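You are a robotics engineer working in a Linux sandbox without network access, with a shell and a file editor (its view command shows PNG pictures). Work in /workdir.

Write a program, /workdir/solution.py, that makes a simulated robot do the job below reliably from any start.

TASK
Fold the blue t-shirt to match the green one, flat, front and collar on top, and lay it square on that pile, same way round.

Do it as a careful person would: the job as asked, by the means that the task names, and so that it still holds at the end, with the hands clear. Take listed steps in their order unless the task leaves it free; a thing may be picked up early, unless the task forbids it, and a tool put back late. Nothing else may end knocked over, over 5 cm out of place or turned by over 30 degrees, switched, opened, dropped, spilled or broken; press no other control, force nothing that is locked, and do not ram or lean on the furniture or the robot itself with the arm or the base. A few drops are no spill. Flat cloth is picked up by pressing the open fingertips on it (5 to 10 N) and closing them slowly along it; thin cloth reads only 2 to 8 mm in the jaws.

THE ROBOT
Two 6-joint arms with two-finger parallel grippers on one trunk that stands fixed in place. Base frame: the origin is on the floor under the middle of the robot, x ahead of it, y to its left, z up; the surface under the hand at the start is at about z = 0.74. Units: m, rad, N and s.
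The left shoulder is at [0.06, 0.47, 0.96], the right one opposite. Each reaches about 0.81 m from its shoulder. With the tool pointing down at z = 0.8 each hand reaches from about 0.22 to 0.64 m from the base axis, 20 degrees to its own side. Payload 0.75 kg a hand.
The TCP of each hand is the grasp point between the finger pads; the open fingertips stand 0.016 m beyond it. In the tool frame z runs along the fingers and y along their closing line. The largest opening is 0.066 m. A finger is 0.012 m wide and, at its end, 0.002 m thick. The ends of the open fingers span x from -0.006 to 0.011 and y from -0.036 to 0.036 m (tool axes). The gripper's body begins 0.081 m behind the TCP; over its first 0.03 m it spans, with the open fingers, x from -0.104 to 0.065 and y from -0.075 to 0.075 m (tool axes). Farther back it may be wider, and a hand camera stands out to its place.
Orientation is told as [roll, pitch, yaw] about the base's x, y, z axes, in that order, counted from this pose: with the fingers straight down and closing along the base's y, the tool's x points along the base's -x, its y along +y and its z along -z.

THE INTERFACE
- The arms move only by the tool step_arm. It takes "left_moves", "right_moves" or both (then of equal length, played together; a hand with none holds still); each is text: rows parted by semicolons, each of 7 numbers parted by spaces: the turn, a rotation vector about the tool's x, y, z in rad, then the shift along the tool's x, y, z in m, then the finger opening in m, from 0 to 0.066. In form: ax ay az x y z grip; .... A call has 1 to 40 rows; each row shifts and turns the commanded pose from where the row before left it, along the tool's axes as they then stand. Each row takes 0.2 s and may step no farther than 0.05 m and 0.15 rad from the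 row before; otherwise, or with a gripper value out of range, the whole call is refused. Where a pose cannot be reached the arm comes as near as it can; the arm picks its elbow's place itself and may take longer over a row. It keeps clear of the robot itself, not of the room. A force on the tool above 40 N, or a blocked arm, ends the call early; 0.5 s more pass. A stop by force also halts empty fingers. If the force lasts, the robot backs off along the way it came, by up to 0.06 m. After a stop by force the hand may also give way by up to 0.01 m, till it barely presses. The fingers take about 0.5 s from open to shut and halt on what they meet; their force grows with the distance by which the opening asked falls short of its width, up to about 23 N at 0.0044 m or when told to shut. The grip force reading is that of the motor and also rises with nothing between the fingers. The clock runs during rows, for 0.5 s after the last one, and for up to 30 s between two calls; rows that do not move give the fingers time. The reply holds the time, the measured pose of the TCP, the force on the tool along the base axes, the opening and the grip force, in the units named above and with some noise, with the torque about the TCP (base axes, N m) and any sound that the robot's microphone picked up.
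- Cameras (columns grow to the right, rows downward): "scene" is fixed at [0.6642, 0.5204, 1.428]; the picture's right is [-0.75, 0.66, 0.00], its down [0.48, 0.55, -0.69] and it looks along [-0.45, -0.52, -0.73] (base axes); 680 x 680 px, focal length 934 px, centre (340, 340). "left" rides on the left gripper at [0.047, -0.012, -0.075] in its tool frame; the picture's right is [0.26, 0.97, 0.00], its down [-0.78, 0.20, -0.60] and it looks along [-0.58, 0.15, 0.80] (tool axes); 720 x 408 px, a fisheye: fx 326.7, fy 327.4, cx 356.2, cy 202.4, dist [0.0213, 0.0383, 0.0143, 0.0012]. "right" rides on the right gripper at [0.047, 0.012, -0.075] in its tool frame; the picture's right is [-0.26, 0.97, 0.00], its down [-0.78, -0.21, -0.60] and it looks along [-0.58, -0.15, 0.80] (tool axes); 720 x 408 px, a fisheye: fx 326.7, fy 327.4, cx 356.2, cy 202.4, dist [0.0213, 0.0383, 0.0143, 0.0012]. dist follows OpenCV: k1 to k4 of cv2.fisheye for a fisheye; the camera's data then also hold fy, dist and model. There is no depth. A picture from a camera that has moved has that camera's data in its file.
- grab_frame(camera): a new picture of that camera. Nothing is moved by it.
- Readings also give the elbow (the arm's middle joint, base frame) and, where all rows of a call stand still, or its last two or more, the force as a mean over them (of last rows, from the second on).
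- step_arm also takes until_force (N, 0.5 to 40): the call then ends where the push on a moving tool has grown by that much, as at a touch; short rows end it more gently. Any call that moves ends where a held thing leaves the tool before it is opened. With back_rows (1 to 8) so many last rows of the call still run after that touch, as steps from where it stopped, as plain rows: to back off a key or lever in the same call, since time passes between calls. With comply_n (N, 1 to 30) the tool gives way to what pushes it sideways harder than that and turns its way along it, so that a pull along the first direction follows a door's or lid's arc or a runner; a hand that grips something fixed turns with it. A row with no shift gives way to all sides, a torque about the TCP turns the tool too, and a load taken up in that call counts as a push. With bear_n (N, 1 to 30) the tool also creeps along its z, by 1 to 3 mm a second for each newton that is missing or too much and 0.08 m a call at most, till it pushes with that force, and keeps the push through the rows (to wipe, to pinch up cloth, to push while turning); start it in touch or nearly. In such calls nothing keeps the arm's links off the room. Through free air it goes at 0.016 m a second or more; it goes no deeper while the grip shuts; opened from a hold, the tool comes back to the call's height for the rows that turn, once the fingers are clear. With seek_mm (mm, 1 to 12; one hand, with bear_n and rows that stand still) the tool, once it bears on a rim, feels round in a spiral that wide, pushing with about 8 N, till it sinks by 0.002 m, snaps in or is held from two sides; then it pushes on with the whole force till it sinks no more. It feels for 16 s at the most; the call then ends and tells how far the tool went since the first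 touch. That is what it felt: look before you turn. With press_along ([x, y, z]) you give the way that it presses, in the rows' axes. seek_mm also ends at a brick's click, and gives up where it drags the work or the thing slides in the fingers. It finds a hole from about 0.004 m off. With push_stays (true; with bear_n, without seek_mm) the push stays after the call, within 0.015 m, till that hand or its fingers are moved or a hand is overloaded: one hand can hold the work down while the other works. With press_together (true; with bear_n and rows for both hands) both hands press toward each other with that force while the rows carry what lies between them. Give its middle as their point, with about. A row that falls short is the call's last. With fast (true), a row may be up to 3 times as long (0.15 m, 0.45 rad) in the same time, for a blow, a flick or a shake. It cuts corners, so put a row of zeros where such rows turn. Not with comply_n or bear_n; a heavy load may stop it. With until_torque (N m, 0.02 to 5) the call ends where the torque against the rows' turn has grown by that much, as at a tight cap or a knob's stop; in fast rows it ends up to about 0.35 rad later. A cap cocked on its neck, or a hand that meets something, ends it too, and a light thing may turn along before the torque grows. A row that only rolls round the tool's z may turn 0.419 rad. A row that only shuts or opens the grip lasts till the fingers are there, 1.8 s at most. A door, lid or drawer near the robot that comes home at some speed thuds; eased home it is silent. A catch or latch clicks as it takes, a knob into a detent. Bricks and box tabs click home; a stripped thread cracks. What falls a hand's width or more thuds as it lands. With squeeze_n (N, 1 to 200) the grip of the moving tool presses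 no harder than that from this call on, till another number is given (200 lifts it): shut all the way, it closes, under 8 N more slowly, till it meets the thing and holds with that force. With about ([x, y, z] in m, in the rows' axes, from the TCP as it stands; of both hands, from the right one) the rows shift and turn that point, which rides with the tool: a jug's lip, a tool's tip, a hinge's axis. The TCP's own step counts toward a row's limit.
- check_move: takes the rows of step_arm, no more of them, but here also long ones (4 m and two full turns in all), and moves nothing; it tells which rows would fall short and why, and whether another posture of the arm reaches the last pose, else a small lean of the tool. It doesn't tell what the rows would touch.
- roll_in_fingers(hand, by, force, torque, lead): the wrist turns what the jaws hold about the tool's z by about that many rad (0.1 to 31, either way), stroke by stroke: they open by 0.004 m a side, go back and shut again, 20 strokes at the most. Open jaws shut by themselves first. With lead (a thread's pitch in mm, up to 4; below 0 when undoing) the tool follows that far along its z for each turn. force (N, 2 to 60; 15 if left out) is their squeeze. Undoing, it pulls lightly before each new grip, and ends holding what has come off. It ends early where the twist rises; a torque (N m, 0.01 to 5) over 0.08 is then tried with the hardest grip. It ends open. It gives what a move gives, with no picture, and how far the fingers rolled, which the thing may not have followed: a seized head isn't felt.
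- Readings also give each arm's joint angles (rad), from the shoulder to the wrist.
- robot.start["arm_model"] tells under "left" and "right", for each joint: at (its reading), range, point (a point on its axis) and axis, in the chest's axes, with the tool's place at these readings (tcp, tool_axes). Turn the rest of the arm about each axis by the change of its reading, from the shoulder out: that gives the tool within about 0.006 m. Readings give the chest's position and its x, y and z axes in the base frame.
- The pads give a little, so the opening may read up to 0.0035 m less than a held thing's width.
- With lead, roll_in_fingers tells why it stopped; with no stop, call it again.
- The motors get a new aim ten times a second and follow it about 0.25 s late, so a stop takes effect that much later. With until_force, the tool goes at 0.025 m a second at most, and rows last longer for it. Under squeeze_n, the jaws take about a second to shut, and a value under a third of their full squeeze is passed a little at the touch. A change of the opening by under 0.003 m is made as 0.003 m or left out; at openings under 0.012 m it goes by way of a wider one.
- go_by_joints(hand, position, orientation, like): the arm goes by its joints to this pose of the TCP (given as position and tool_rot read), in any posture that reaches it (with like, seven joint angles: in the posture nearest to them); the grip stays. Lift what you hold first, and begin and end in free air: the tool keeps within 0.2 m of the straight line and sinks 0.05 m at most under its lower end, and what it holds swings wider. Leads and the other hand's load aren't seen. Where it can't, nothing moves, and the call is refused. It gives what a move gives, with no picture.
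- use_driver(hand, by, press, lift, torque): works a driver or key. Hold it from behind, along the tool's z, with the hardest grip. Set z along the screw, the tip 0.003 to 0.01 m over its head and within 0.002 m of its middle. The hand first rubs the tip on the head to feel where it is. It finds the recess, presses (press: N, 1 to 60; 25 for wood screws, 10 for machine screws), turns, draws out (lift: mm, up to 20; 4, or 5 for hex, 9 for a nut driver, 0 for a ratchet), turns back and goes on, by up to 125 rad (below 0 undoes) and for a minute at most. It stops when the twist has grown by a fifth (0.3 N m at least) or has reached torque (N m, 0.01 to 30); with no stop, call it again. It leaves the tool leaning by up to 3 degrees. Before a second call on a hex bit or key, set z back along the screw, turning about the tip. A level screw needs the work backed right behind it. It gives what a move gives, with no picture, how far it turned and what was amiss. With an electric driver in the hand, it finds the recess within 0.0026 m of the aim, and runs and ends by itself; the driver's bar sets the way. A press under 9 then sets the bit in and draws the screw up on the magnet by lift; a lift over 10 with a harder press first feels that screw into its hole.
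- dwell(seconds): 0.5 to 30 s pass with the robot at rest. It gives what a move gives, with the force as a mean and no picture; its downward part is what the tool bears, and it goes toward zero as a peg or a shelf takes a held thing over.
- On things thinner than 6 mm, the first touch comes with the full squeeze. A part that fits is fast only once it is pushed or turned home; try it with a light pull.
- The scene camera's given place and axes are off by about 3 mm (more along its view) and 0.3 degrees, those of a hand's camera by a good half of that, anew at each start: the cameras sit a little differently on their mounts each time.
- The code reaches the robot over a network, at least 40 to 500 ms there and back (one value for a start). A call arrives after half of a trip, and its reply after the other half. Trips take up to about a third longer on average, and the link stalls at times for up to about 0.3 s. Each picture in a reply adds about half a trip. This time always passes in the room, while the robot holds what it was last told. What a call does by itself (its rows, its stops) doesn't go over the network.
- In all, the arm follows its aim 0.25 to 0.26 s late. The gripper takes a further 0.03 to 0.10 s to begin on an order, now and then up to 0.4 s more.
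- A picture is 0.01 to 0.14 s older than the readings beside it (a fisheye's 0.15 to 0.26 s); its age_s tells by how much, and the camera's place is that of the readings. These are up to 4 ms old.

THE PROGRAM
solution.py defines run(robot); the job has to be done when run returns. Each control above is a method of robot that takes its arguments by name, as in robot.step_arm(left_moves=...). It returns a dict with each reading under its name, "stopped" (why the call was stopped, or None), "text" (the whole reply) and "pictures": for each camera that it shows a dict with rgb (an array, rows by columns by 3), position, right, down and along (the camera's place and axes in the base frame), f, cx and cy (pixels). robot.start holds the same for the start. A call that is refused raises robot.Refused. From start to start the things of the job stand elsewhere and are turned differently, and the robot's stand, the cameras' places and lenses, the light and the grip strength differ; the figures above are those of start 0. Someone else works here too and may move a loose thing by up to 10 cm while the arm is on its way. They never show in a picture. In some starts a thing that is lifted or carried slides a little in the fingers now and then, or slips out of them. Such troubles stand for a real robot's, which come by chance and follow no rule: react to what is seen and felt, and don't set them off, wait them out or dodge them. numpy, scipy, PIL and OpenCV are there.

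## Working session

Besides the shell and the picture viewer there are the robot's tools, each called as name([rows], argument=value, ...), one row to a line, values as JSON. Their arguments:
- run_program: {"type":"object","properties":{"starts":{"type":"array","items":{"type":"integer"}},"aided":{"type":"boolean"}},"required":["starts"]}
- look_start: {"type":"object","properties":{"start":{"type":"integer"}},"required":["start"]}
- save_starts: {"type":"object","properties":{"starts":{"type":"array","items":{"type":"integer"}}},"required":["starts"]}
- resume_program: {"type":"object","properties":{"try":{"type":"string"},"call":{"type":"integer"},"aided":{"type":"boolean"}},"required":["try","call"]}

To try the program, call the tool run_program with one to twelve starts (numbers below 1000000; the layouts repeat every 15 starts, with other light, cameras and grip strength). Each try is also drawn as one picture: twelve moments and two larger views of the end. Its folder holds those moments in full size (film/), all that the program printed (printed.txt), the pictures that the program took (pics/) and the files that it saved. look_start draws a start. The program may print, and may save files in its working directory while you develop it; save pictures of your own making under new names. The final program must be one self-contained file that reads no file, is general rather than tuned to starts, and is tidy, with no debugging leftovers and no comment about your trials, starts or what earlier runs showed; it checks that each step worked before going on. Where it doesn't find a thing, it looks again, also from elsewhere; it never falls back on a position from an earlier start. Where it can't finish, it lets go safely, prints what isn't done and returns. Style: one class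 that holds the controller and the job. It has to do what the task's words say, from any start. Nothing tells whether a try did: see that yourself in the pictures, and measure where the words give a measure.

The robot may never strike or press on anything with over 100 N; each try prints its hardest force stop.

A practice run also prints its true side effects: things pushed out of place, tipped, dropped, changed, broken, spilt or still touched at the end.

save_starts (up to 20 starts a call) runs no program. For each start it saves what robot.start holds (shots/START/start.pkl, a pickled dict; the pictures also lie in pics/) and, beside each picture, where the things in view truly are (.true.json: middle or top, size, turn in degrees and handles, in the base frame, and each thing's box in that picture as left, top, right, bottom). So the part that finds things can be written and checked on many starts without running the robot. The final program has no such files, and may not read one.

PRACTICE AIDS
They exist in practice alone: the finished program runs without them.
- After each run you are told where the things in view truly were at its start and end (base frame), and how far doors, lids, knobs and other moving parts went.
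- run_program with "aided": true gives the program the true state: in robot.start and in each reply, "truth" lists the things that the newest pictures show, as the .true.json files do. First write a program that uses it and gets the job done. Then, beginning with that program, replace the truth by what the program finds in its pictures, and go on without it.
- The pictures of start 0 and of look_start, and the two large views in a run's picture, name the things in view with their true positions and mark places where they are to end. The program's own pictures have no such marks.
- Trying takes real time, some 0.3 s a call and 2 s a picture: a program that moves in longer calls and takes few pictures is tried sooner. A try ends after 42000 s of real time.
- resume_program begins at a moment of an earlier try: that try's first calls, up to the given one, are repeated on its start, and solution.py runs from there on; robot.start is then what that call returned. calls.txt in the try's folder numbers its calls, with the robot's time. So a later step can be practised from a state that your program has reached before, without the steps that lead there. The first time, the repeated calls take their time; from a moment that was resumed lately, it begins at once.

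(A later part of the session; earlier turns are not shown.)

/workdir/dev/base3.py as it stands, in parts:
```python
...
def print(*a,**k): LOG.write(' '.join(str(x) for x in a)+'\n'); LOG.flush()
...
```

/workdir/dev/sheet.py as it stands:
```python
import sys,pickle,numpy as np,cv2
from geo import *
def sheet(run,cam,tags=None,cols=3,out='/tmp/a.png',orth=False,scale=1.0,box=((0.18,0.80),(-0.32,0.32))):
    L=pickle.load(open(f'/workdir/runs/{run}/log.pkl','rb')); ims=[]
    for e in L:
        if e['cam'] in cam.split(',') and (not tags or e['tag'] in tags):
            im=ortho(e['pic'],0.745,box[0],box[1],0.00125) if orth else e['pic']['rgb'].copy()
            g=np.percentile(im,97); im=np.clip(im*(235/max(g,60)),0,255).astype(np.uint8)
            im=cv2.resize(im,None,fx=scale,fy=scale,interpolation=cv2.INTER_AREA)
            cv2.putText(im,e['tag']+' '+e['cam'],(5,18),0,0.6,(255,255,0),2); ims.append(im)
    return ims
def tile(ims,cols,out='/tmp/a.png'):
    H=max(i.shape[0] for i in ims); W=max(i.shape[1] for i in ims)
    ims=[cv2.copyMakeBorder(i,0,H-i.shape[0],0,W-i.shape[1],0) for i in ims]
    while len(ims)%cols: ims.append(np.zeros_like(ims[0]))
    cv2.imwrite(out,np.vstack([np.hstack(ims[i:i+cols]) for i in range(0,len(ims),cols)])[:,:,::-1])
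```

```bash
cd /workdir; python3 -c "
import cv2,numpy as np
ims=[]
for k in (6,7,10,5,12,14):
    im=cv2.imread(f'runs/010_start{k}/film.png')[620:880,840:1140]
    im=cv2.resize(im,None,fx=2,fy=2,interpolation=cv2.INTER_CUBIC); cv2.putText(im,str(k),(5,25),0,0.9,(0,0,255),2); ims.append(im)
cv2.imwrite('/tmp/a.png',np.vstack([np.hstack(ims[:3]),np.hstack(ims[3:])]))
"; for k in 6 7 10 5; do echo == $k; grep "truth [RLHCWT].*look\|truth W12\|truth T\(up\|over\|mid\|down\|open\)" runs/010_start$k/log.txt | sed 's/ c \[.*//' | cut -c1-200; done
```

```text
== 6
  truth Rlook [[0.278, -0.048, 0.757], [0.266, 0.143, 0.742], [0.616, 0.218, 0.742], [0.625, -0.006, 0.759]] neck [0.691, -0.037, 0.742] top 0.77
  truth Llook [[0.288, -0.013, 0.757], [0.284, 0.066, 0.759], [0.617, -0.024, 0.761], [0.633, 0.044, 0.755]] neck [0.698, 0.018, 0.742] top 0.768
  truth Clook [[0.224, -0.022, 0.755], [0.223, 0.043, 0.756], [0.273, -0.011, 0.745], [0.272, 0.027, 0.75]] neck [0.211, 0.022, 0.753] top 0.785
  truth W12 [[0.503, 0.135, 0.748], [0.514, 0.074, 0.756], [0.455, 0.116, 0.745], [0.463, 0.077, 0.75]] neck [0.523, 0.096, 0.752] top 0.778
  truth Wlook [[0.503, 0.135, 0.748], [0.514, 0.074, 0.756], [0.455, 0.116, 0.745], [0.463, 0.077, 0.75]] neck [0.523, 0.096, 0.752] top 0.778
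  truth Tup [[0.441, 0.141, 0.815], [0.464, 0.062, 0.838], [0.449, 0.107, 0.89], [0.45, 0.134, 0.844]] neck [0.472, 0.07, 0.846] top 1.048
  truth Tover [[0.532, -0.142, 0.822], [0.569, -0.225, 0.826], [0.547, -0.181, 0.873], [0.542, -0.148, 0.85]] neck [0.565, -0.189, 0.838] top 1.038
  truth Tmid [[0.522, -0.14, 0.775], [0.551, -0.23, 0.768], [0.499, -0.199, 0.799], [0.511, -0.152, 0.786]] neck [0.537, -0.195, 0.775] top 0.958
  truth Tdown [[0.499, -0.154, 0.793], [0.53, -0.245, 0.793], [0.47, -0.213, 0.787], [0.485, -0.166, 0.791]] neck [0.513, -0.21, 0.789] top 0.832
  truth Topen [[0.499, -0.153, 0.793], [0.53, -0.246, 0.793], [0.47, -0.213, 0.787], [0.485, -0.166, 0.791]] neck [0.512, -0.21, 0.789] top 0.817
  truth Tlook [[0.499, -0.153, 0.793], [0.53, -0.246, 0.793], [0.47, -0.213, 0.787], [0.485, -0.166, 0.791]] neck [0.512, -0.21, 0.789] top 0.817
== 7
  truth Rlook [[0.275, -0.063, 0.763], [0.299, 0.18, 0.742], [0.644, 0.225, 0.742], [0.609, 0.019, 0.759]] neck [0.703, -0.036, 0.742] top 0.764
  truth Llook [[0.29, -0.085, 0.763], [0.28, 0.098, 0.75], [0.601, 0.003, 0.767], [0.595, 0.075, 0.754]] neck [0.698, 0.045, 0.742] top 0.783
  truth Hlook [[0.563, -0.035, 0.76], [0.545, 0.146, 0.744], [0.485, -0.002, 0.763], [0.482, 0.069, 0.752]] neck [0.581, 0.033, 0.742] top 0.778
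  truth W12 [[0.279, 0.145, 0.755], [0.325, -0.036, 0.744], [0.365, 0.122, 0.76], [0.374, 0.05, 0.752]] neck [0.272, 0.074, 0.742] top 0.776
  truth Wlook [[0.279, 0.145, 0.755], [0.325, -0.036, 0.744], [0.365, 0.122, 0.76], [0.374, 0.05, 0.752]] neck [0.272, 0.074, 0.742] top 0.776
  truth Tup [[0.425, 0.184, 0.846], [0.455, -0.01, 0.839], [0.419, 0.141, 0.897], [0.451, 0.08, 0.894]] neck [0.44, 0.131, 0.804] top 1.02
  truth Tover [[0.529, -0.103, 0.854], [0.563, -0.293, 0.847], [0.517, -0.169, 0.864], [0.555, -0.191, 0.906]] neck [0.519, -0.156, 0.822] top 1.026
  truth Tmid [[0.472, -0.11, 0.783], [0.501, -0.313, 0.781], [0.48, -0.188, 0.783], [0.497, -0.215, 0.832]] neck [0.534, -0.161, 0.751] top 0.95
  truth Tdown [[0.451, -0.107, 0.789], [0.48, -0.32, 0.753], [0.469, -0.193, 0.783], [0.446, -0.236, 0.801]] neck [0.53, -0.171, 0.781] top 0.836
  truth Topen [[0.448, -0.105, 0.788], [0.473, -0.319, 0.747], [0.467, -0.192, 0.783], [0.445, -0.234, 0.8]] neck [0.527, -0.167, 0.782] top 0.825
  truth Tlook [[0.448, -0.105, 0.788], [0.473, -0.319, 0.747], [0.467, -0.192, 0.783], [0.445, -0.234, 0.8]] neck [0.527, -0.167, 0.782] top 0.825
== 10
  truth Rlook [[0.28, -0.041, 0.766], [0.29, 0.164, 0.742], [0.628, 0.224, 0.741], [0.618, 0.01, 0.753]] neck [0.698, -0.033, 0.742] top 0.769
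  truth Llook [[0.282, -0.059, 0.762], [0.277, 0.08, 0.759], [0.617, -0.004, 0.767], [0.605, 0.055, 0.752]] neck [0.693, 0.026, 0.742] top 0.769
  truth Hlook [[0.567, -0.032, 0.756], [0.537, 0.106, 0.763], [0.503, -0.022, 0.756], [0.495, 0.04, 0.751]] neck [0.582, 0.009, 0.742] top 0.787
  truth W12 [[0.292, 0.085, 0.755], [0.352, -0.039, 0.761], [0.356, 0.091, 0.756], [0.377, 0.032, 0.751]] neck [0.286, 0.04, 0.742] top 0.78
  truth Wlook [[0.292, 0.085, 0.755], [0.352, -0.039, 0.761], [0.356, 0.091, 0.756], [0.377, 0.032, 0.751]] neck [0.286, 0.04, 0.742] top 0.78
  truth Tup [[0.38, 0.158, 0.834], [0.439, -0.002, 0.811], [0.499, 0.032, 0.754], [0.452, 0.079, 0.867]] neck [0.436, 0.146, 0.779] top 1.015
  truth Tover [[0.492, -0.122, 0.84], [0.481, -0.27, 0.825], [0.545, -0.266, 0.77], [0.525, -0.217, 0.881]] neck [0.545, -0.152, 0.79] top 1.024
  truth Tmid [[0.435, -0.13, 0.783], [0.474, -0.291, 0.777], [0.53, -0.276, 0.741], [0.464, -0.244, 0.809]] neck [0.524, -0.163, 0.748] top 0.955
  truth Tdown [[0.424, -0.125, 0.785], [0.46, -0.294, 0.765], [0.528, -0.285, 0.742], [0.427, -0.244, 0.79]] neck [0.508, -0.145, 0.777] top 0.824
  truth Topen [[0.425, -0.125, 0.786], [0.46, -0.294, 0.765], [0.528, -0.286, 0.741], [0.427, -0.244, 0.79]] neck [0.508, -0.145, 0.776] top 0.822
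  truth Tlook [[0.425, -0.125, 0.786], [0.46, -0.294, 0.765], [0.528, -0.286, 0.741], [0.427, -0.244, 0.79]] neck [0.508, -0.145, 0.776] top 0.822
== 5
  truth Rlook [[0.339, -0.208, 0.742], [0.266, 0.088, 0.742], [0.614, 0.177, 0.741], [0.621, 0.001, 0.757]] neck [0.698, -0.075, 0.742] top 0.77
  truth Llook [[0.346, -0.12, 0.742], [0.303, 0.061, 0.763], [0.609, -0.043, 0.769], [0.622, 0.092, 0.754]] neck [0.702, 0.018, 0.742] top 0.772
  truth Hlook [[0.481, -0.122, 0.742], [0.529, 0.066, 0.767], [0.475, -0.071, 0.758], [0.487, 0.073, 0.752]] neck [0.565, -0.001, 0.742] top 0.794
  truth W12 [[0.326, 0.209, 0.742], [0.299, 0.013, 0.765], [0.337, 0.159, 0.757], [0.341, 0.015, 0.751]] neck [0.255, 0.078, 0.742] top 0.791
  truth Wlook [[0.326, 0.209, 0.742], [0.299, 0.013, 0.765], [0.337, 0.159, 0.757], [0.341, 0.015, 0.751]] neck [0.255, 0.078, 0.742] top 0.791
  truth Tup [[0.37, 0.211, 0.88], [0.407, 0.028, 0.816], [0.381, 0.165, 0.861], [0.433, 0.048, 0.845]] neck [0.414, 0.125, 0.776] top 1.024
  truth Tover [[0.448, -0.069, 0.883], [0.5, -0.271, 0.836], [0.489, -0.146, 0.838], [0.52, -0.229, 0.865]] neck [0.504, -0.154, 0.789] top 1.036
  truth Tmid [[0.398, -0.121, 0.787], [0.482, -0.278, 0.783], [0.476, -0.153, 0.785], [0.498, -0.225, 0.804]] neck [0.483, -0.157, 0.743] top 0.958
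  truth Tdown [[0.386, -0.136, 0.789], [0.468, -0.311, 0.783], [0.444, -0.171, 0.783], [0.451, -0.253, 0.799]] neck [0.489, -0.163, 0.777] top 0.826
  truth Topen [[0.386, -0.136, 0.788], [0.468, -0.311, 0.78], [0.444, -0.171, 0.783], [0.452, -0.252, 0.799]] neck [0.487, -0.162, 0.776] top 0.824
  truth Tlook [[0.386, -0.136, 0.788], [0.468, -0.311, 0.78], [0.444, -0.171, 0.783], [0.452, -0.252, 0.799]] neck [0.487, -0.162, 0.776] top 0.824
```

View /tmp/a.png

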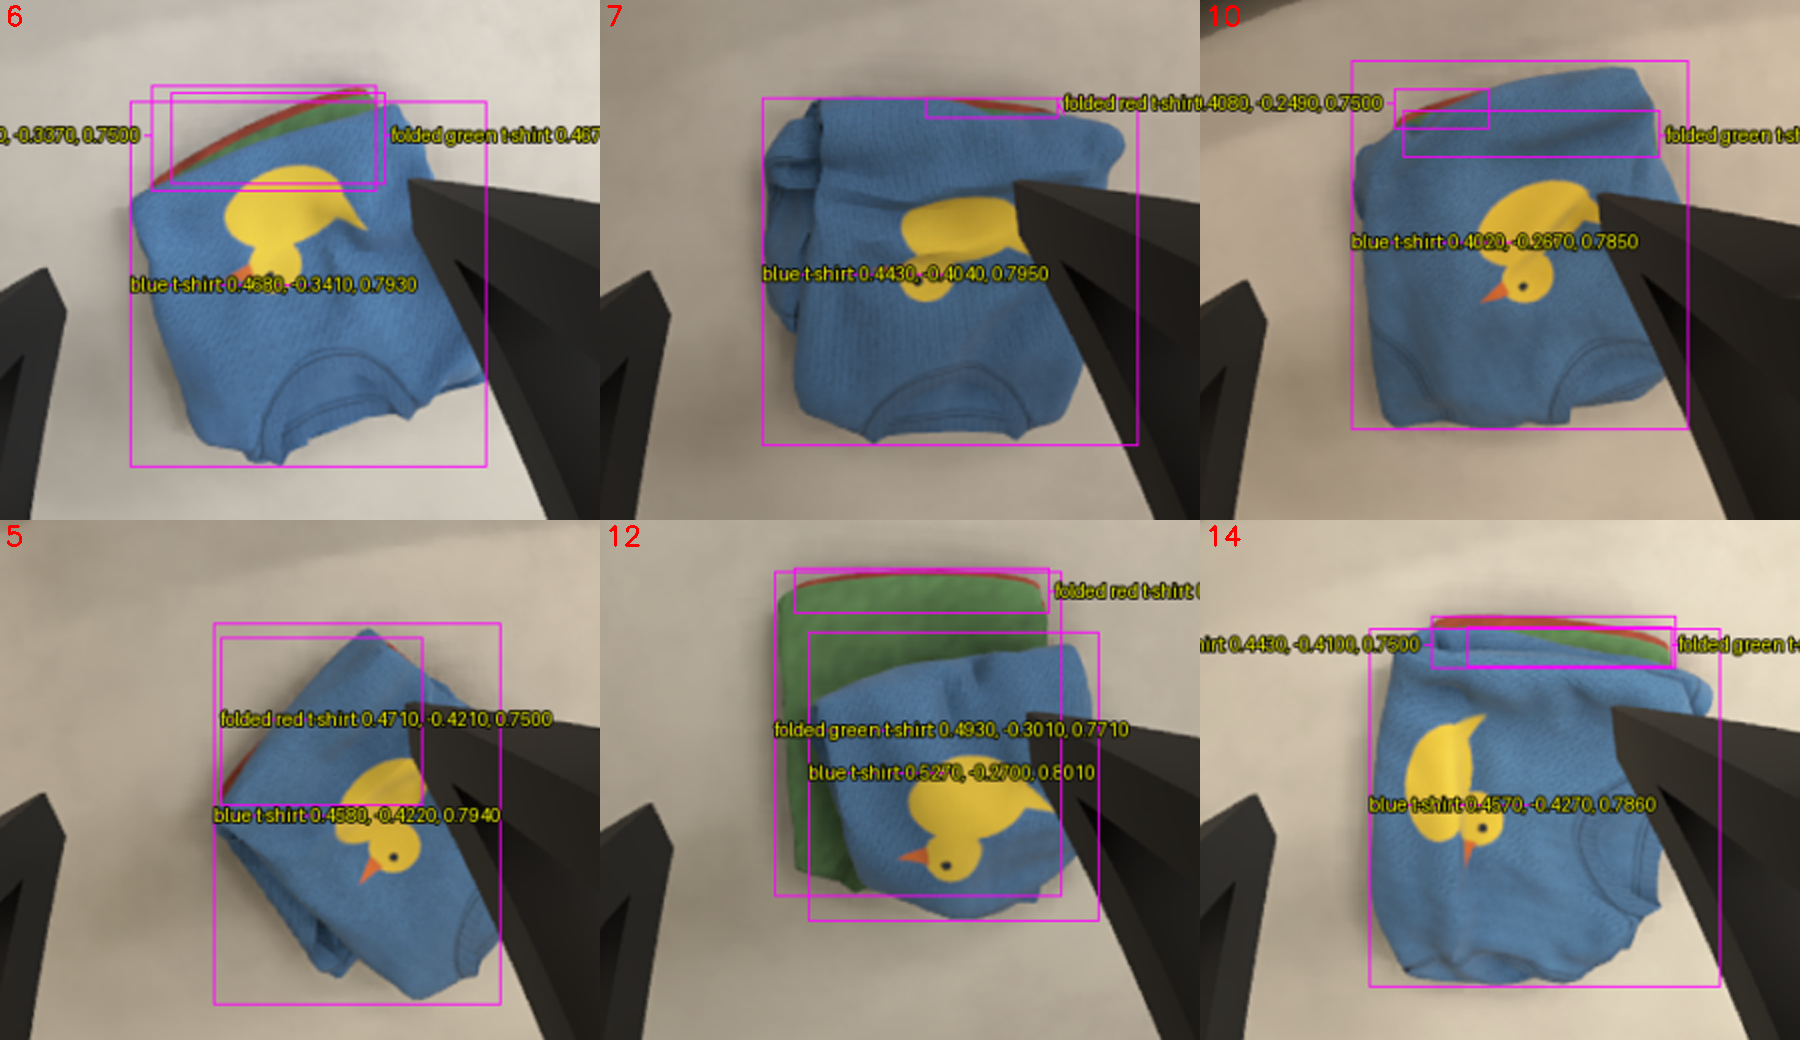

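```bash
cd /workdir/dev; cat > lg.py <<'EOF'
import re,ast,numpy as np,glob
np.set_printoptions(suppress=True,precision=3,linewidth=200)
def truth(run):
    T={}
    for l in open(f'/workdir/runs/{run}/log.txt'):
        m=re.match(r'  truth (\S+) (\[\[.*?\]\]) neck (\[.*?\]) top (\S+) c (.*)',l)
        if m: T[m[1]]=dict(own=np.array(ast.literal_eval(m[2])),neck=np.array(ast.literal_eval(m[3])),top=float(m[4]),c=np.array(ast.literal_eval(m[5])))
    return T
def hands(run):
    H={}
    for l in open(f'/workdir/runs/{run}/log.txt'):
        m=re.match(r'(\S+) +.*? ([lr]) tip=(\[.*?\]) .*err=(\[.*?\]) rerr.* o=(\S+)',l)
        if m: H[m[1],m[2]]=dict(tip=np.array(ast.literal_eval(m[3])),o=float(m[5]),line=l)
    return H
def dirs(a): return np.array([np.cos(a),np.sin(a)]),np.array([-np.sin(a),np.cos(a)])
def uv(fr,p): U,V=dirs(fr[1]); d=np.asarray(p)[...,:2]-fr[0]; return np.stack([d@U,d@V],-1)
def runs(n): return sorted([r.split('/')[-1] for r in glob.glob(f'/workdir/runs/{n}_*')],key=lambda r:int(r.split('start')[1]))
EOF
python3 -c "
from lg import *
mm=lambda x:np.round(np.array(x)*1000).astype(int).tolist()
for r in runs('007')+runs('010'):
    T=truth(r); H=hands(r)
    if 'Rlook' not in T: continue
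    t=T['Rlook']; d=t['neck'][:2]-t['own'][1,:2]; a=np.arctan2(d[1],d[0])+np.arctan2(.1665,.435); fr=(t['neck'][:2]-0.435*dirs(a)[0],a)
    s=f'{r:12s} R: o={mm(fr[0])} a={np.degrees(a):.0f} diag={np.linalg.norm(d):.3f} hand{mm(uv(fr,H[\"Rdown\",\"l\"][\"tip\"]))} o={H[\"Rdown\",\"l\"][\"o\"]} hem{mm(uv(fr,t[\"own\"][0]))} z{mm(t[\"own\"][0,2]-.74)} slv{mm(uv(fr,t[\"own\"][3]))}'
    if 'Llook' in T:
        t=T['Llook']; c=t['c'][:,:2]; n=t['neck'][:2]; o=np.argsort(-np.linalg.norm(c-n,axis=1))
        a=np.radians(0); fr=(n-0.435*dirs(a)[0],a)
        s+=f' | L: neck{mm(n)} hand{mm(uv(fr,H[\"Ldown\",\"r\"][\"tip\"]))} o={H[\"Ldown\",\"r\"][\"o\"]} hemL{mm(uv(fr,t[\"own\"][1]))} hemR{mm(uv(fr,t[\"own\"][0]))} slv{mm(uv(fr,t[\"own\"][2]))} c{mm(sorted(uv(fr,c[o[:2]])[:,1]))}{mm(sorted(uv(fr,c[o[2:]])[:,1]))}'
    print(s)
"
```

```text
007_start0   R: o=[267, 1] a=-6 diag=0.456 hand[35, -45] o=0.003 hem[33, -30] z26 slv[312, 21] | L: neck[698, 15] hand[37, 63] o=0.0018 hemL[21, 64] hemR[34, -29] slv[341, -19] c[-74, 96][-54, 92]
007_start3   R: o=[274, 2] a=-6 diag=0.462 hand[37, -44] o=0.0019 hem[31, -65] z8 slv[344, 45] | L: neck[699, 17] hand[39, 54] o=0.0026 hemL[31, 46] hemR[27, -62] slv[359, -34] c[-87, 85][-97, 102]
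007_start4   R: o=[278, 5] a=-6 diag=0.450 hand[33, -50] o=0.0019 hem[37, -64] z13 slv[350, 39] | L: neck[703, 24] hand[36, 53] o=0.0029 hemL[25, 19] hemR[43, -91] slv[347, -41] c[-119, 66][-101, 91]
007_start8   R: o=[270, 6] a=-7 diag=0.459 hand[30, -49] o=0.002 hem[23, -36] z37 slv[357, 46] | L: neck[700, 21] hand[33, 54] o=0.0024 hemL[17, 16] hemR[21, -36] slv[343, -37] c[-94, 78][-73, 90]
007_start9   R: o=[272, 18] a=-8 diag=0.452 hand[41, -62] o=0.0025 hem[28, -32] z19 slv[344, 46] | L: neck[703, 30] hand[43, 57] o=0.0022 hemL[31, 75] hemR[27, -34] slv[319, -24] c[-93, 77][-78, 90]
007_start10  R: o=[234, 153] a=-7 diag=0.422 hand[81, -200] o=0.0 hem[57, -179] z2 slv[309, -234] | L: neck[666, 103] hand[25, 183] o=0.0 hemL[61, 195] hemR[39, -134] slv[395, 260] c[-134, 195][-193, 260]
007_start11  R: o=[248, 38] a=-3 diag=0.456 hand[49, -93] o=0.0 hem[35, -165] z2 slv[357, 4] | L: neck[680, 45] hand[65, 63] o=0.0023 hemL[55, 77] hemR[28, -155] slv[372, -19] c[-155, 111][-121, 111]
007_start12  R: o=[271, -5] a=-5 diag=0.457 hand[40, -39] o=0.0027 hem[26, -16] z20 slv[344, 66] | L: neck[695, 15] hand[49, 44] o=0.0027 hemL[42, 54] hemR[24, -3] slv[358, -46] c[-70, 91][-82, 92]
007_start13  R: o=[270, 9] a=-5 diag=0.454 hand[37, -60] o=0.0028 hem[23, -50] z18 slv[341, 21] | L: neck[696, 21] hand[49, 55] o=0.0022 hemL[39, 75] hemR[22, -43] slv[341, -28] c[-84, 75][-98, 91]
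007_start18  R: o=[269, -5] a=-5 diag=0.461 hand[45, -38] o=0.002 hem[34, -36] z16 slv[353, 44] | L: neck[698, 13] hand[41, 54] o=0.002 hemL[36, 88] hemR[30, -23] slv[368, -32] c[-68, 122][-100, 102]
007_start21  R: o=[267, 6] a=-6 diag=0.439 hand[45, -58] o=0.0027 hem[42, -52] z14 slv[359, 43] | L: neck[683, 15] hand[50, 67] o=0.003 hemL[48, 95] hemR[28, -23] slv[360, -36] c[-61, 87][-98, 99]
007_start27  R: o=[273, -3] a=-6 diag=0.458 hand[32, -38] o=0.0025 hem[25, -23] z16 slv[336, 72] | L: neck[698, 12] hand[40, 42] o=0.0015 hemL[25, 75] hemR[26, -10] slv[345, -37] c[-68, 95][-80, 92]
010_start0   R: o=[275, 10] a=-11 diag=0.457 hand[38, -63] o=0.0027 hem[8, -46] z24 slv[316, 44] | L: neck[700, 35] hand[37, 57] o=0.002 hemL[16, 63] hemR[13, -70] slv[342, -11] c[-119, 67][-40, 96]
010_start1   R: o=[260, -20] a=-3 diag=0.460 hand[38, -53] o=0.0 hem[58, -127] z2 slv[344, 35] | L: neck[699, 24] hand[44, 57] o=0.0022 hemL[24, 43] hemR[59, -146] slv[364, -15] c[-123, 83][-92, 89]
010_start3   R: o=[207, -40] a=29 diag=0.434 hand[70, -57] o=0.0019 hem[56, -69] z15 slv[321, -241]
010_start5   R: o=[263, -77] a=0 diag=0.462 hand[39, -20] o=0.0 hem[75, -131] z2 slv[358, 76] | L: neck[702, 18] hand[41, 50] o=0.0035 hemL[36, 43] hemR[79, -138] slv[342, -61] c[-97, 69][-81, 81]
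010_start6   R: o=[256, -22] a=-2 diag=0.462 hand[36, -45] o=0.0024 hem[23, -25] z17 slv[368, 29] | L: neck[698, 18] hand[45, 59] o=0.0032 hemL[21, 48] hemR[25, -31] slv[354, -42] c[-80, 93][-89, 91]
010_start7   R: o=[271, 18] a=-7 diag=0.458 hand[37, -90] o=0.0019 hem[14, -80] z23 slv[335, 43] | L: neck[698, 45] hand[46, 56] o=0.0022 hemL[17, 53] hemR[27, -130] slv[338, -42] c[-158, 50][-92, 78]
010_start8   R: o=[270, 9] a=-9 diag=0.459 hand[40, -67] o=0.0024 hem[15, -47] z16 slv[328, 58] | L: neck[702, 43] hand[39, 45] o=0.0027 hemL[10, 39] hemR[27, -101] slv[337, -39] c[-153, 39][-80, 78]
010_start9   R: o=[268, 21] a=-10 diag=0.456 hand[45, -72] o=0.0022 hem[22, -80] z16 slv[340, 56] | L: neck[698, 49] hand[48, 47] o=0.0028 hemL[13, 58] hemR[36, -131] slv[323, -25] c[-146, 58][-82, 98]
010_start10  R: o=[265, 4] a=-5 diag=0.453 hand[36, -70] o=0.0031 hem[19, -43] z26 slv[352, 36] | L: neck[693, 26] hand[57, 59] o=0.0024 hemL[19, 54] hemR[24, -85] slv[359, -30] c[-129, 53][-101, 100]
010_start12  R: o=[270, 2] a=-7 diag=0.462 hand[39, -55] o=0.0029 hem[23, -52] z25 slv[328, 45] | L: neck[698, 22] hand[46, 46] o=0.0027 hemL[26, 22] hemR[23, -59] slv[360, -18] c[-106, 75][-91, 82]
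010_start13  R: o=[268, 3] a=-6 diag=0.458 hand[35, -67] o=0.0024 hem[28, -55] z10 slv[341, 52] | L: neck[698, 25] hand[48, 51] o=0.0034 hemL[21, 70] hemR[34, -84] slv[346, -30] c[-128, 59][-91, 92]
010_start14  R: o=[270, 7] a=-6 diag=0.462 hand[40, -68] o=0.0041 hem[29, -51] z25 slv[341, 47] | L: neck[700, 33] hand[44, 52] o=0.0029 hemL[30, 69] hemR[35, -77] slv[344, -67] c[-124, 64][-91, 79]
```

```bash
cd /workdir/dev; cat ../runs/010_start3/log.txt | cut -c1-250 | head -40; python3 -c "
from sheet import *
ims=sheet('010_start3','left,right,scene',scale=0.55); print(len(ims)); tile(ims[3:],5)
"
```

```text
start    c=0 t=0.0 w=0 l tip=[0.394, 0.355, 1.0] rot=[0, -1, 0] err=[0, 0, 0] rerr=[0, 0, 0] F=[-0.7, 0.4, -0.2] o=0.066 
start    c=0 t=0.0 w=0 r tip=[0.289, -0.028, 1.047] rot=[0, 0, -1] err=[0, 0, 0] rerr=[0, 0, 0] F=[0.4, 0.6, 0.1] o=0.066 
{'A': 0.099, 'du': 0.004, 'ln': 35, 'hD': 0.042, 'cb': 0.025, 'h': 0.08, 'u1': 0.018, 'cu': -0.008, 'he': 0.055, 'hp': 0, 'pz': -0.002, 'T': 'F', 'D': 0.027, 'vi': 0.028, 'Tz': 0.002, 'p0': 30, 'pe': 10, 'u0': 0.125, 'taut': 0.6, 'op': 0.035, 'cm': 0
  truth first [[0.193, 0.033, 0.742], [0.215, 0.365, 0.742], [0.566, 0.428, 0.743], [0.533, -0.076, 0.743]] neck [0.637, 0.17, 0.742] top 0.748 c [[0.566, 0.428, 0.743], [0.215, 0.365, 0.742], [0.193, 0.033, 0.742], [0.533, -0.076, 0.743]]
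second   c=5 t=5.4 w=27 l tip=[0.438, 0.212, 1.09] rot=[-90, 0, -15] err=[-2, 2, 0] rerr=[0, 0, 0] F=[-5.3, 3.1, -2.8] o=0.066 
second   c=5 t=5.4 w=27 r tip=[0.361, -0.253, 1.001] rot=[39, 7, 7] err=[1, -3, 1] rerr=[-1, -1, 0] F=[3.6, 1.6, 1.1] o=0.066 
  truth second [[0.193, 0.033, 0.742], [0.215, 0.365, 0.742], [0.566, 0.428, 0.743], [0.533, -0.076, 0.743]] neck [0.637, 0.17, 0.742] top 0.748 c [[0.566, 0.428, 0.743], [0.215, 0.365, 0.742], [0.193, 0.033, 0.742], [0.533, -0.076, 0.743]]
R grasps {'right': ([0.518, -0.071], [11.0, 8.0, 2.0]), 'left': ([0.199, 0.045], [-39.0, -23.0, 19.0])}
SHORT    c=10 t=9.9 w=55 l tip=[0.207, 0.047, 0.83] rot=[-38, -22, 19] err=[7, 2, 45] rerr=[0, 1, 0] F=[1.8, -1.8, 1.7] o=0.066 
    ["left hand out of reach, approached as far as the arm can: row 2 (row 2: the arm would meet the robot's body; short by 0.022 m and 0.0 rad)"]
  truth Rhover [[0.193, 0.033, 0.742], [0.215, 0.365, 0.742], [0.566, 0.428, 0.743], [0.533, -0.076, 0.743]] neck [0.637, 0.17, 0.742] top 0.748 c [[0.566, 0.428, 0.743], [0.215, 0.365, 0.742], [0.193, 0.033, 0.742], [0.533, -0.076, 0.743]]
R offset right [ 2. -3.]
R offset left [16. 14.]
SHORT    c=13 t=11.1 w=64 l tip=[0.206, 0.047, 0.83] rot=[-38, -22, 19] err=[-8, -16, 101] rerr=[0, 1, 0] F=[0.3, -1.3, 1.8] o=0.0571 
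    ["left hand out of reach, approached as far as the arm can: row 1 (row 1: the arm would meet the robot's body; short by 0.027 m and 0.017 rad)"]
Rpress   c=13 t=11.1 w=64 r tip=[0.516, -0.071, 0.805] rot=[11, 8, 3] err=[-2, 6, 76] rerr=[0, 0, 1] F=[3.1, 2.3, 1.3] o=0.053 
Rpress   c=13 t=11.1 w=64 l tip=[0.206, 0.047, 0.83] rot=[-38, -22, 19] err=[0, 0, 0] rerr=[0, 0, 0] F=[0.3, -1.3, 1.8] o=0.0571 
    ["left hand out of reach, approached as far as the arm can: row 1 (row 1: the arm would meet the robot's body; short by 0.027 m and 0.017 rad)"]
Rshut    c=14 t=12.3 w=69 r tip=[0.516, -0.071, 0.805] rot=[11, 8, 3] err=[-2, 6, 76] rerr=[0, 0, 1] F=[0.16, 0.27, 0.98] o=0.0 
Rshut    c=14 t=12.3 w=69 l tip=[0.206, 0.047, 0.83] rot=[-38, -22, 19] err=[0, 0, 0] rerr=[0, 0, 0] F=[0.78, -0.94, 1.74] o=0.0 
  truth Rxhover [[0.193, 0.033, 0.742], [0.215, 0.365, 0.742], [0.566, 0.428, 0.743], [0.533, -0.076, 0.743]] neck [0.637, 0.17, 0.742] top 0.748 c [[0.566, 0.428, 0.743], [0.215, 0.365, 0.742], [0.193, 0.033, 0.742], [0.533, -0.076, 0.743]]
Rx offset right [ 3. -5.]
Rx offset left [12. 12.]
Rxpress  c=19 t=17.1 w=134 r tip=[0.519, -0.067, 0.806] rot=[11, 8, 3] err=[2, 6, 80] rerr=[0, 0, 1] F=[1.6, 1.6, 0.8] o=0.0398 
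Rxpress  c=19 t=17.1 w=134 l tip=[0.212, 0.062, 0.743] rot=[-39, -24, 18] err=[-2, -3, 17] rerr=[0, 0, 0] F=[-3.2, 9.6, 23.5] o=0.049 
Rxshut   c=20 t=18.5 w=282 r tip=[0.518, -0.068, 0.802] rot=[11, 8, 3] err=[1, 5, 76] rerr=[0, 0, 1] F=[-2.96, -2.82, 0.92] o=0.0 
Rxshut   c=20 t=18.5 w=282 l tip=[0.213, 0.061, 0.741] rot=[-39, -24, 18] err=[-1, -3, 15] rerr=[0, 0, -1] F=[-2.07, 7.75, 21.43] o=0.0022 
  truth Rxxhover [[0.199, 0.045, 0.741], [0.188, 0.337, 0.742], [0.535, 0.418, 0.742], [0.525, -0.085, 0.742]] neck [0.619, 0.165, 0.742] top 0.754 c [[0.525, -0.085, 0.742], [0.535, 0.418, 0.742], [0.188, 0.337, 0.742], [0.207, 0.03, 0.744]]
Rxx offset right [ -5. -14.]
Rxxpress c=24 t=23.4 w=775 r tip=[0.511, -0.071, 0.803] rot=[11, 8, 3] err=[2, 6, 80] rerr=[0, 0, 1] F=[2.0, 1.6, 1.1] o=0.0403 
Rxxshut  c=25 t=24.4 w=858 r tip=[0.511, -0.072, 0.803] rot=[11, 8, 3] err=[3, 6, 80] rerr=[0, 0, 1] F=[1.52, 1.23, 1.92] o=0.0 
Rdrag    c=27 t=28.9 w=1199 l tip=[0.295, -0.125, 0.772] rot=[-41, 5, -14] err=[-3, 3, -7] rerr=[0, -1, 1] F=[-3.8, 9.0, 1.2] o=0.0019 
Rdrag    c=27 t=28.9 w=1199 r tip=[0.58, -0.244, 0.899] rot=[9, 0, 1] err=[-1, 5, 72] rerr=[0, 0, 1] F=[-10.4, -3.5, -1.9] o=0.0 
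  truth Rdrag [[0.285, -0.139, 0.772], [0.157, 0.11, 0.711], [0.399, 0.36, 0.743], [0.605, -0.094, 0.742]] neck [0.587, 0.172, 0.742] top 0.788 c [[0.624, 0.129, 0.742], [0.386, 0.362, 0.743], [0.157, 0.11, 0.711], [0.304, -0.14, 0.786]]
Rdown    c=31 t=32.9 w=1438 l tip=[0.296, -0.056, 0.743] rot=[-7, -5, -32] err=[-10, 5, -25] rerr=[0, -2, 2] F=[4.4, -6.2, -3.7] o=0.0019 
Rdown    c=31 t=32.9 w=1438 r tip=[0.612, -0.013, 0.85] rot=[-6, 28, 24] err=[2, 3, 82] rerr=[0, 0, 1] F=[2.2, 1.4, 2.2] o=0.0 
  truth Rdown [[0.299, -0.067, 0.749], [0.156, 0.109, 0.712], [0.399, 0.36, 0.742], [0.605, -0.094, 0.742]] neck [0.587, 0.172, 0.742] top 0.774 c [[0.598, -0.105, 0.742], [0.58, 0.227, 0.742], [0.387, 0.362, 0.743], [0.241, -0.084, 0.746]]
Rlook    c=36 t=38.6 w=1617 l tip=[0.439, 0.207, 1.077] rot=[-90, -1, -15] err=[-1, -3, -13] rerr=[0, -1, 0] F=[-4.7, 2.1, -3.6] o=0.066 
Rlook    c=36 t=38.6 w=1617 r tip=[0.363, -0.245, 1.067] rot=[40, 7, 7] err=[3, 5, 67] rerr=[0, 0, 1] F=[4.6, 3.5, 1.5] o=0.066 
  truth Rlook [[0.29, -0.073, 0.755], [0.157, 0.11, 0.711], [0.399, 0.36, 0.742], [0.605, -0.094, 0.742]] neck [0.587, 0.172, 0.742] top 0.774 c [[0.624, 0.129, 0.742], [0.387, 0.362, 0.743], [0.157, 0.11, 0.711], [0.345, -0.116, 0.747]]
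23
```

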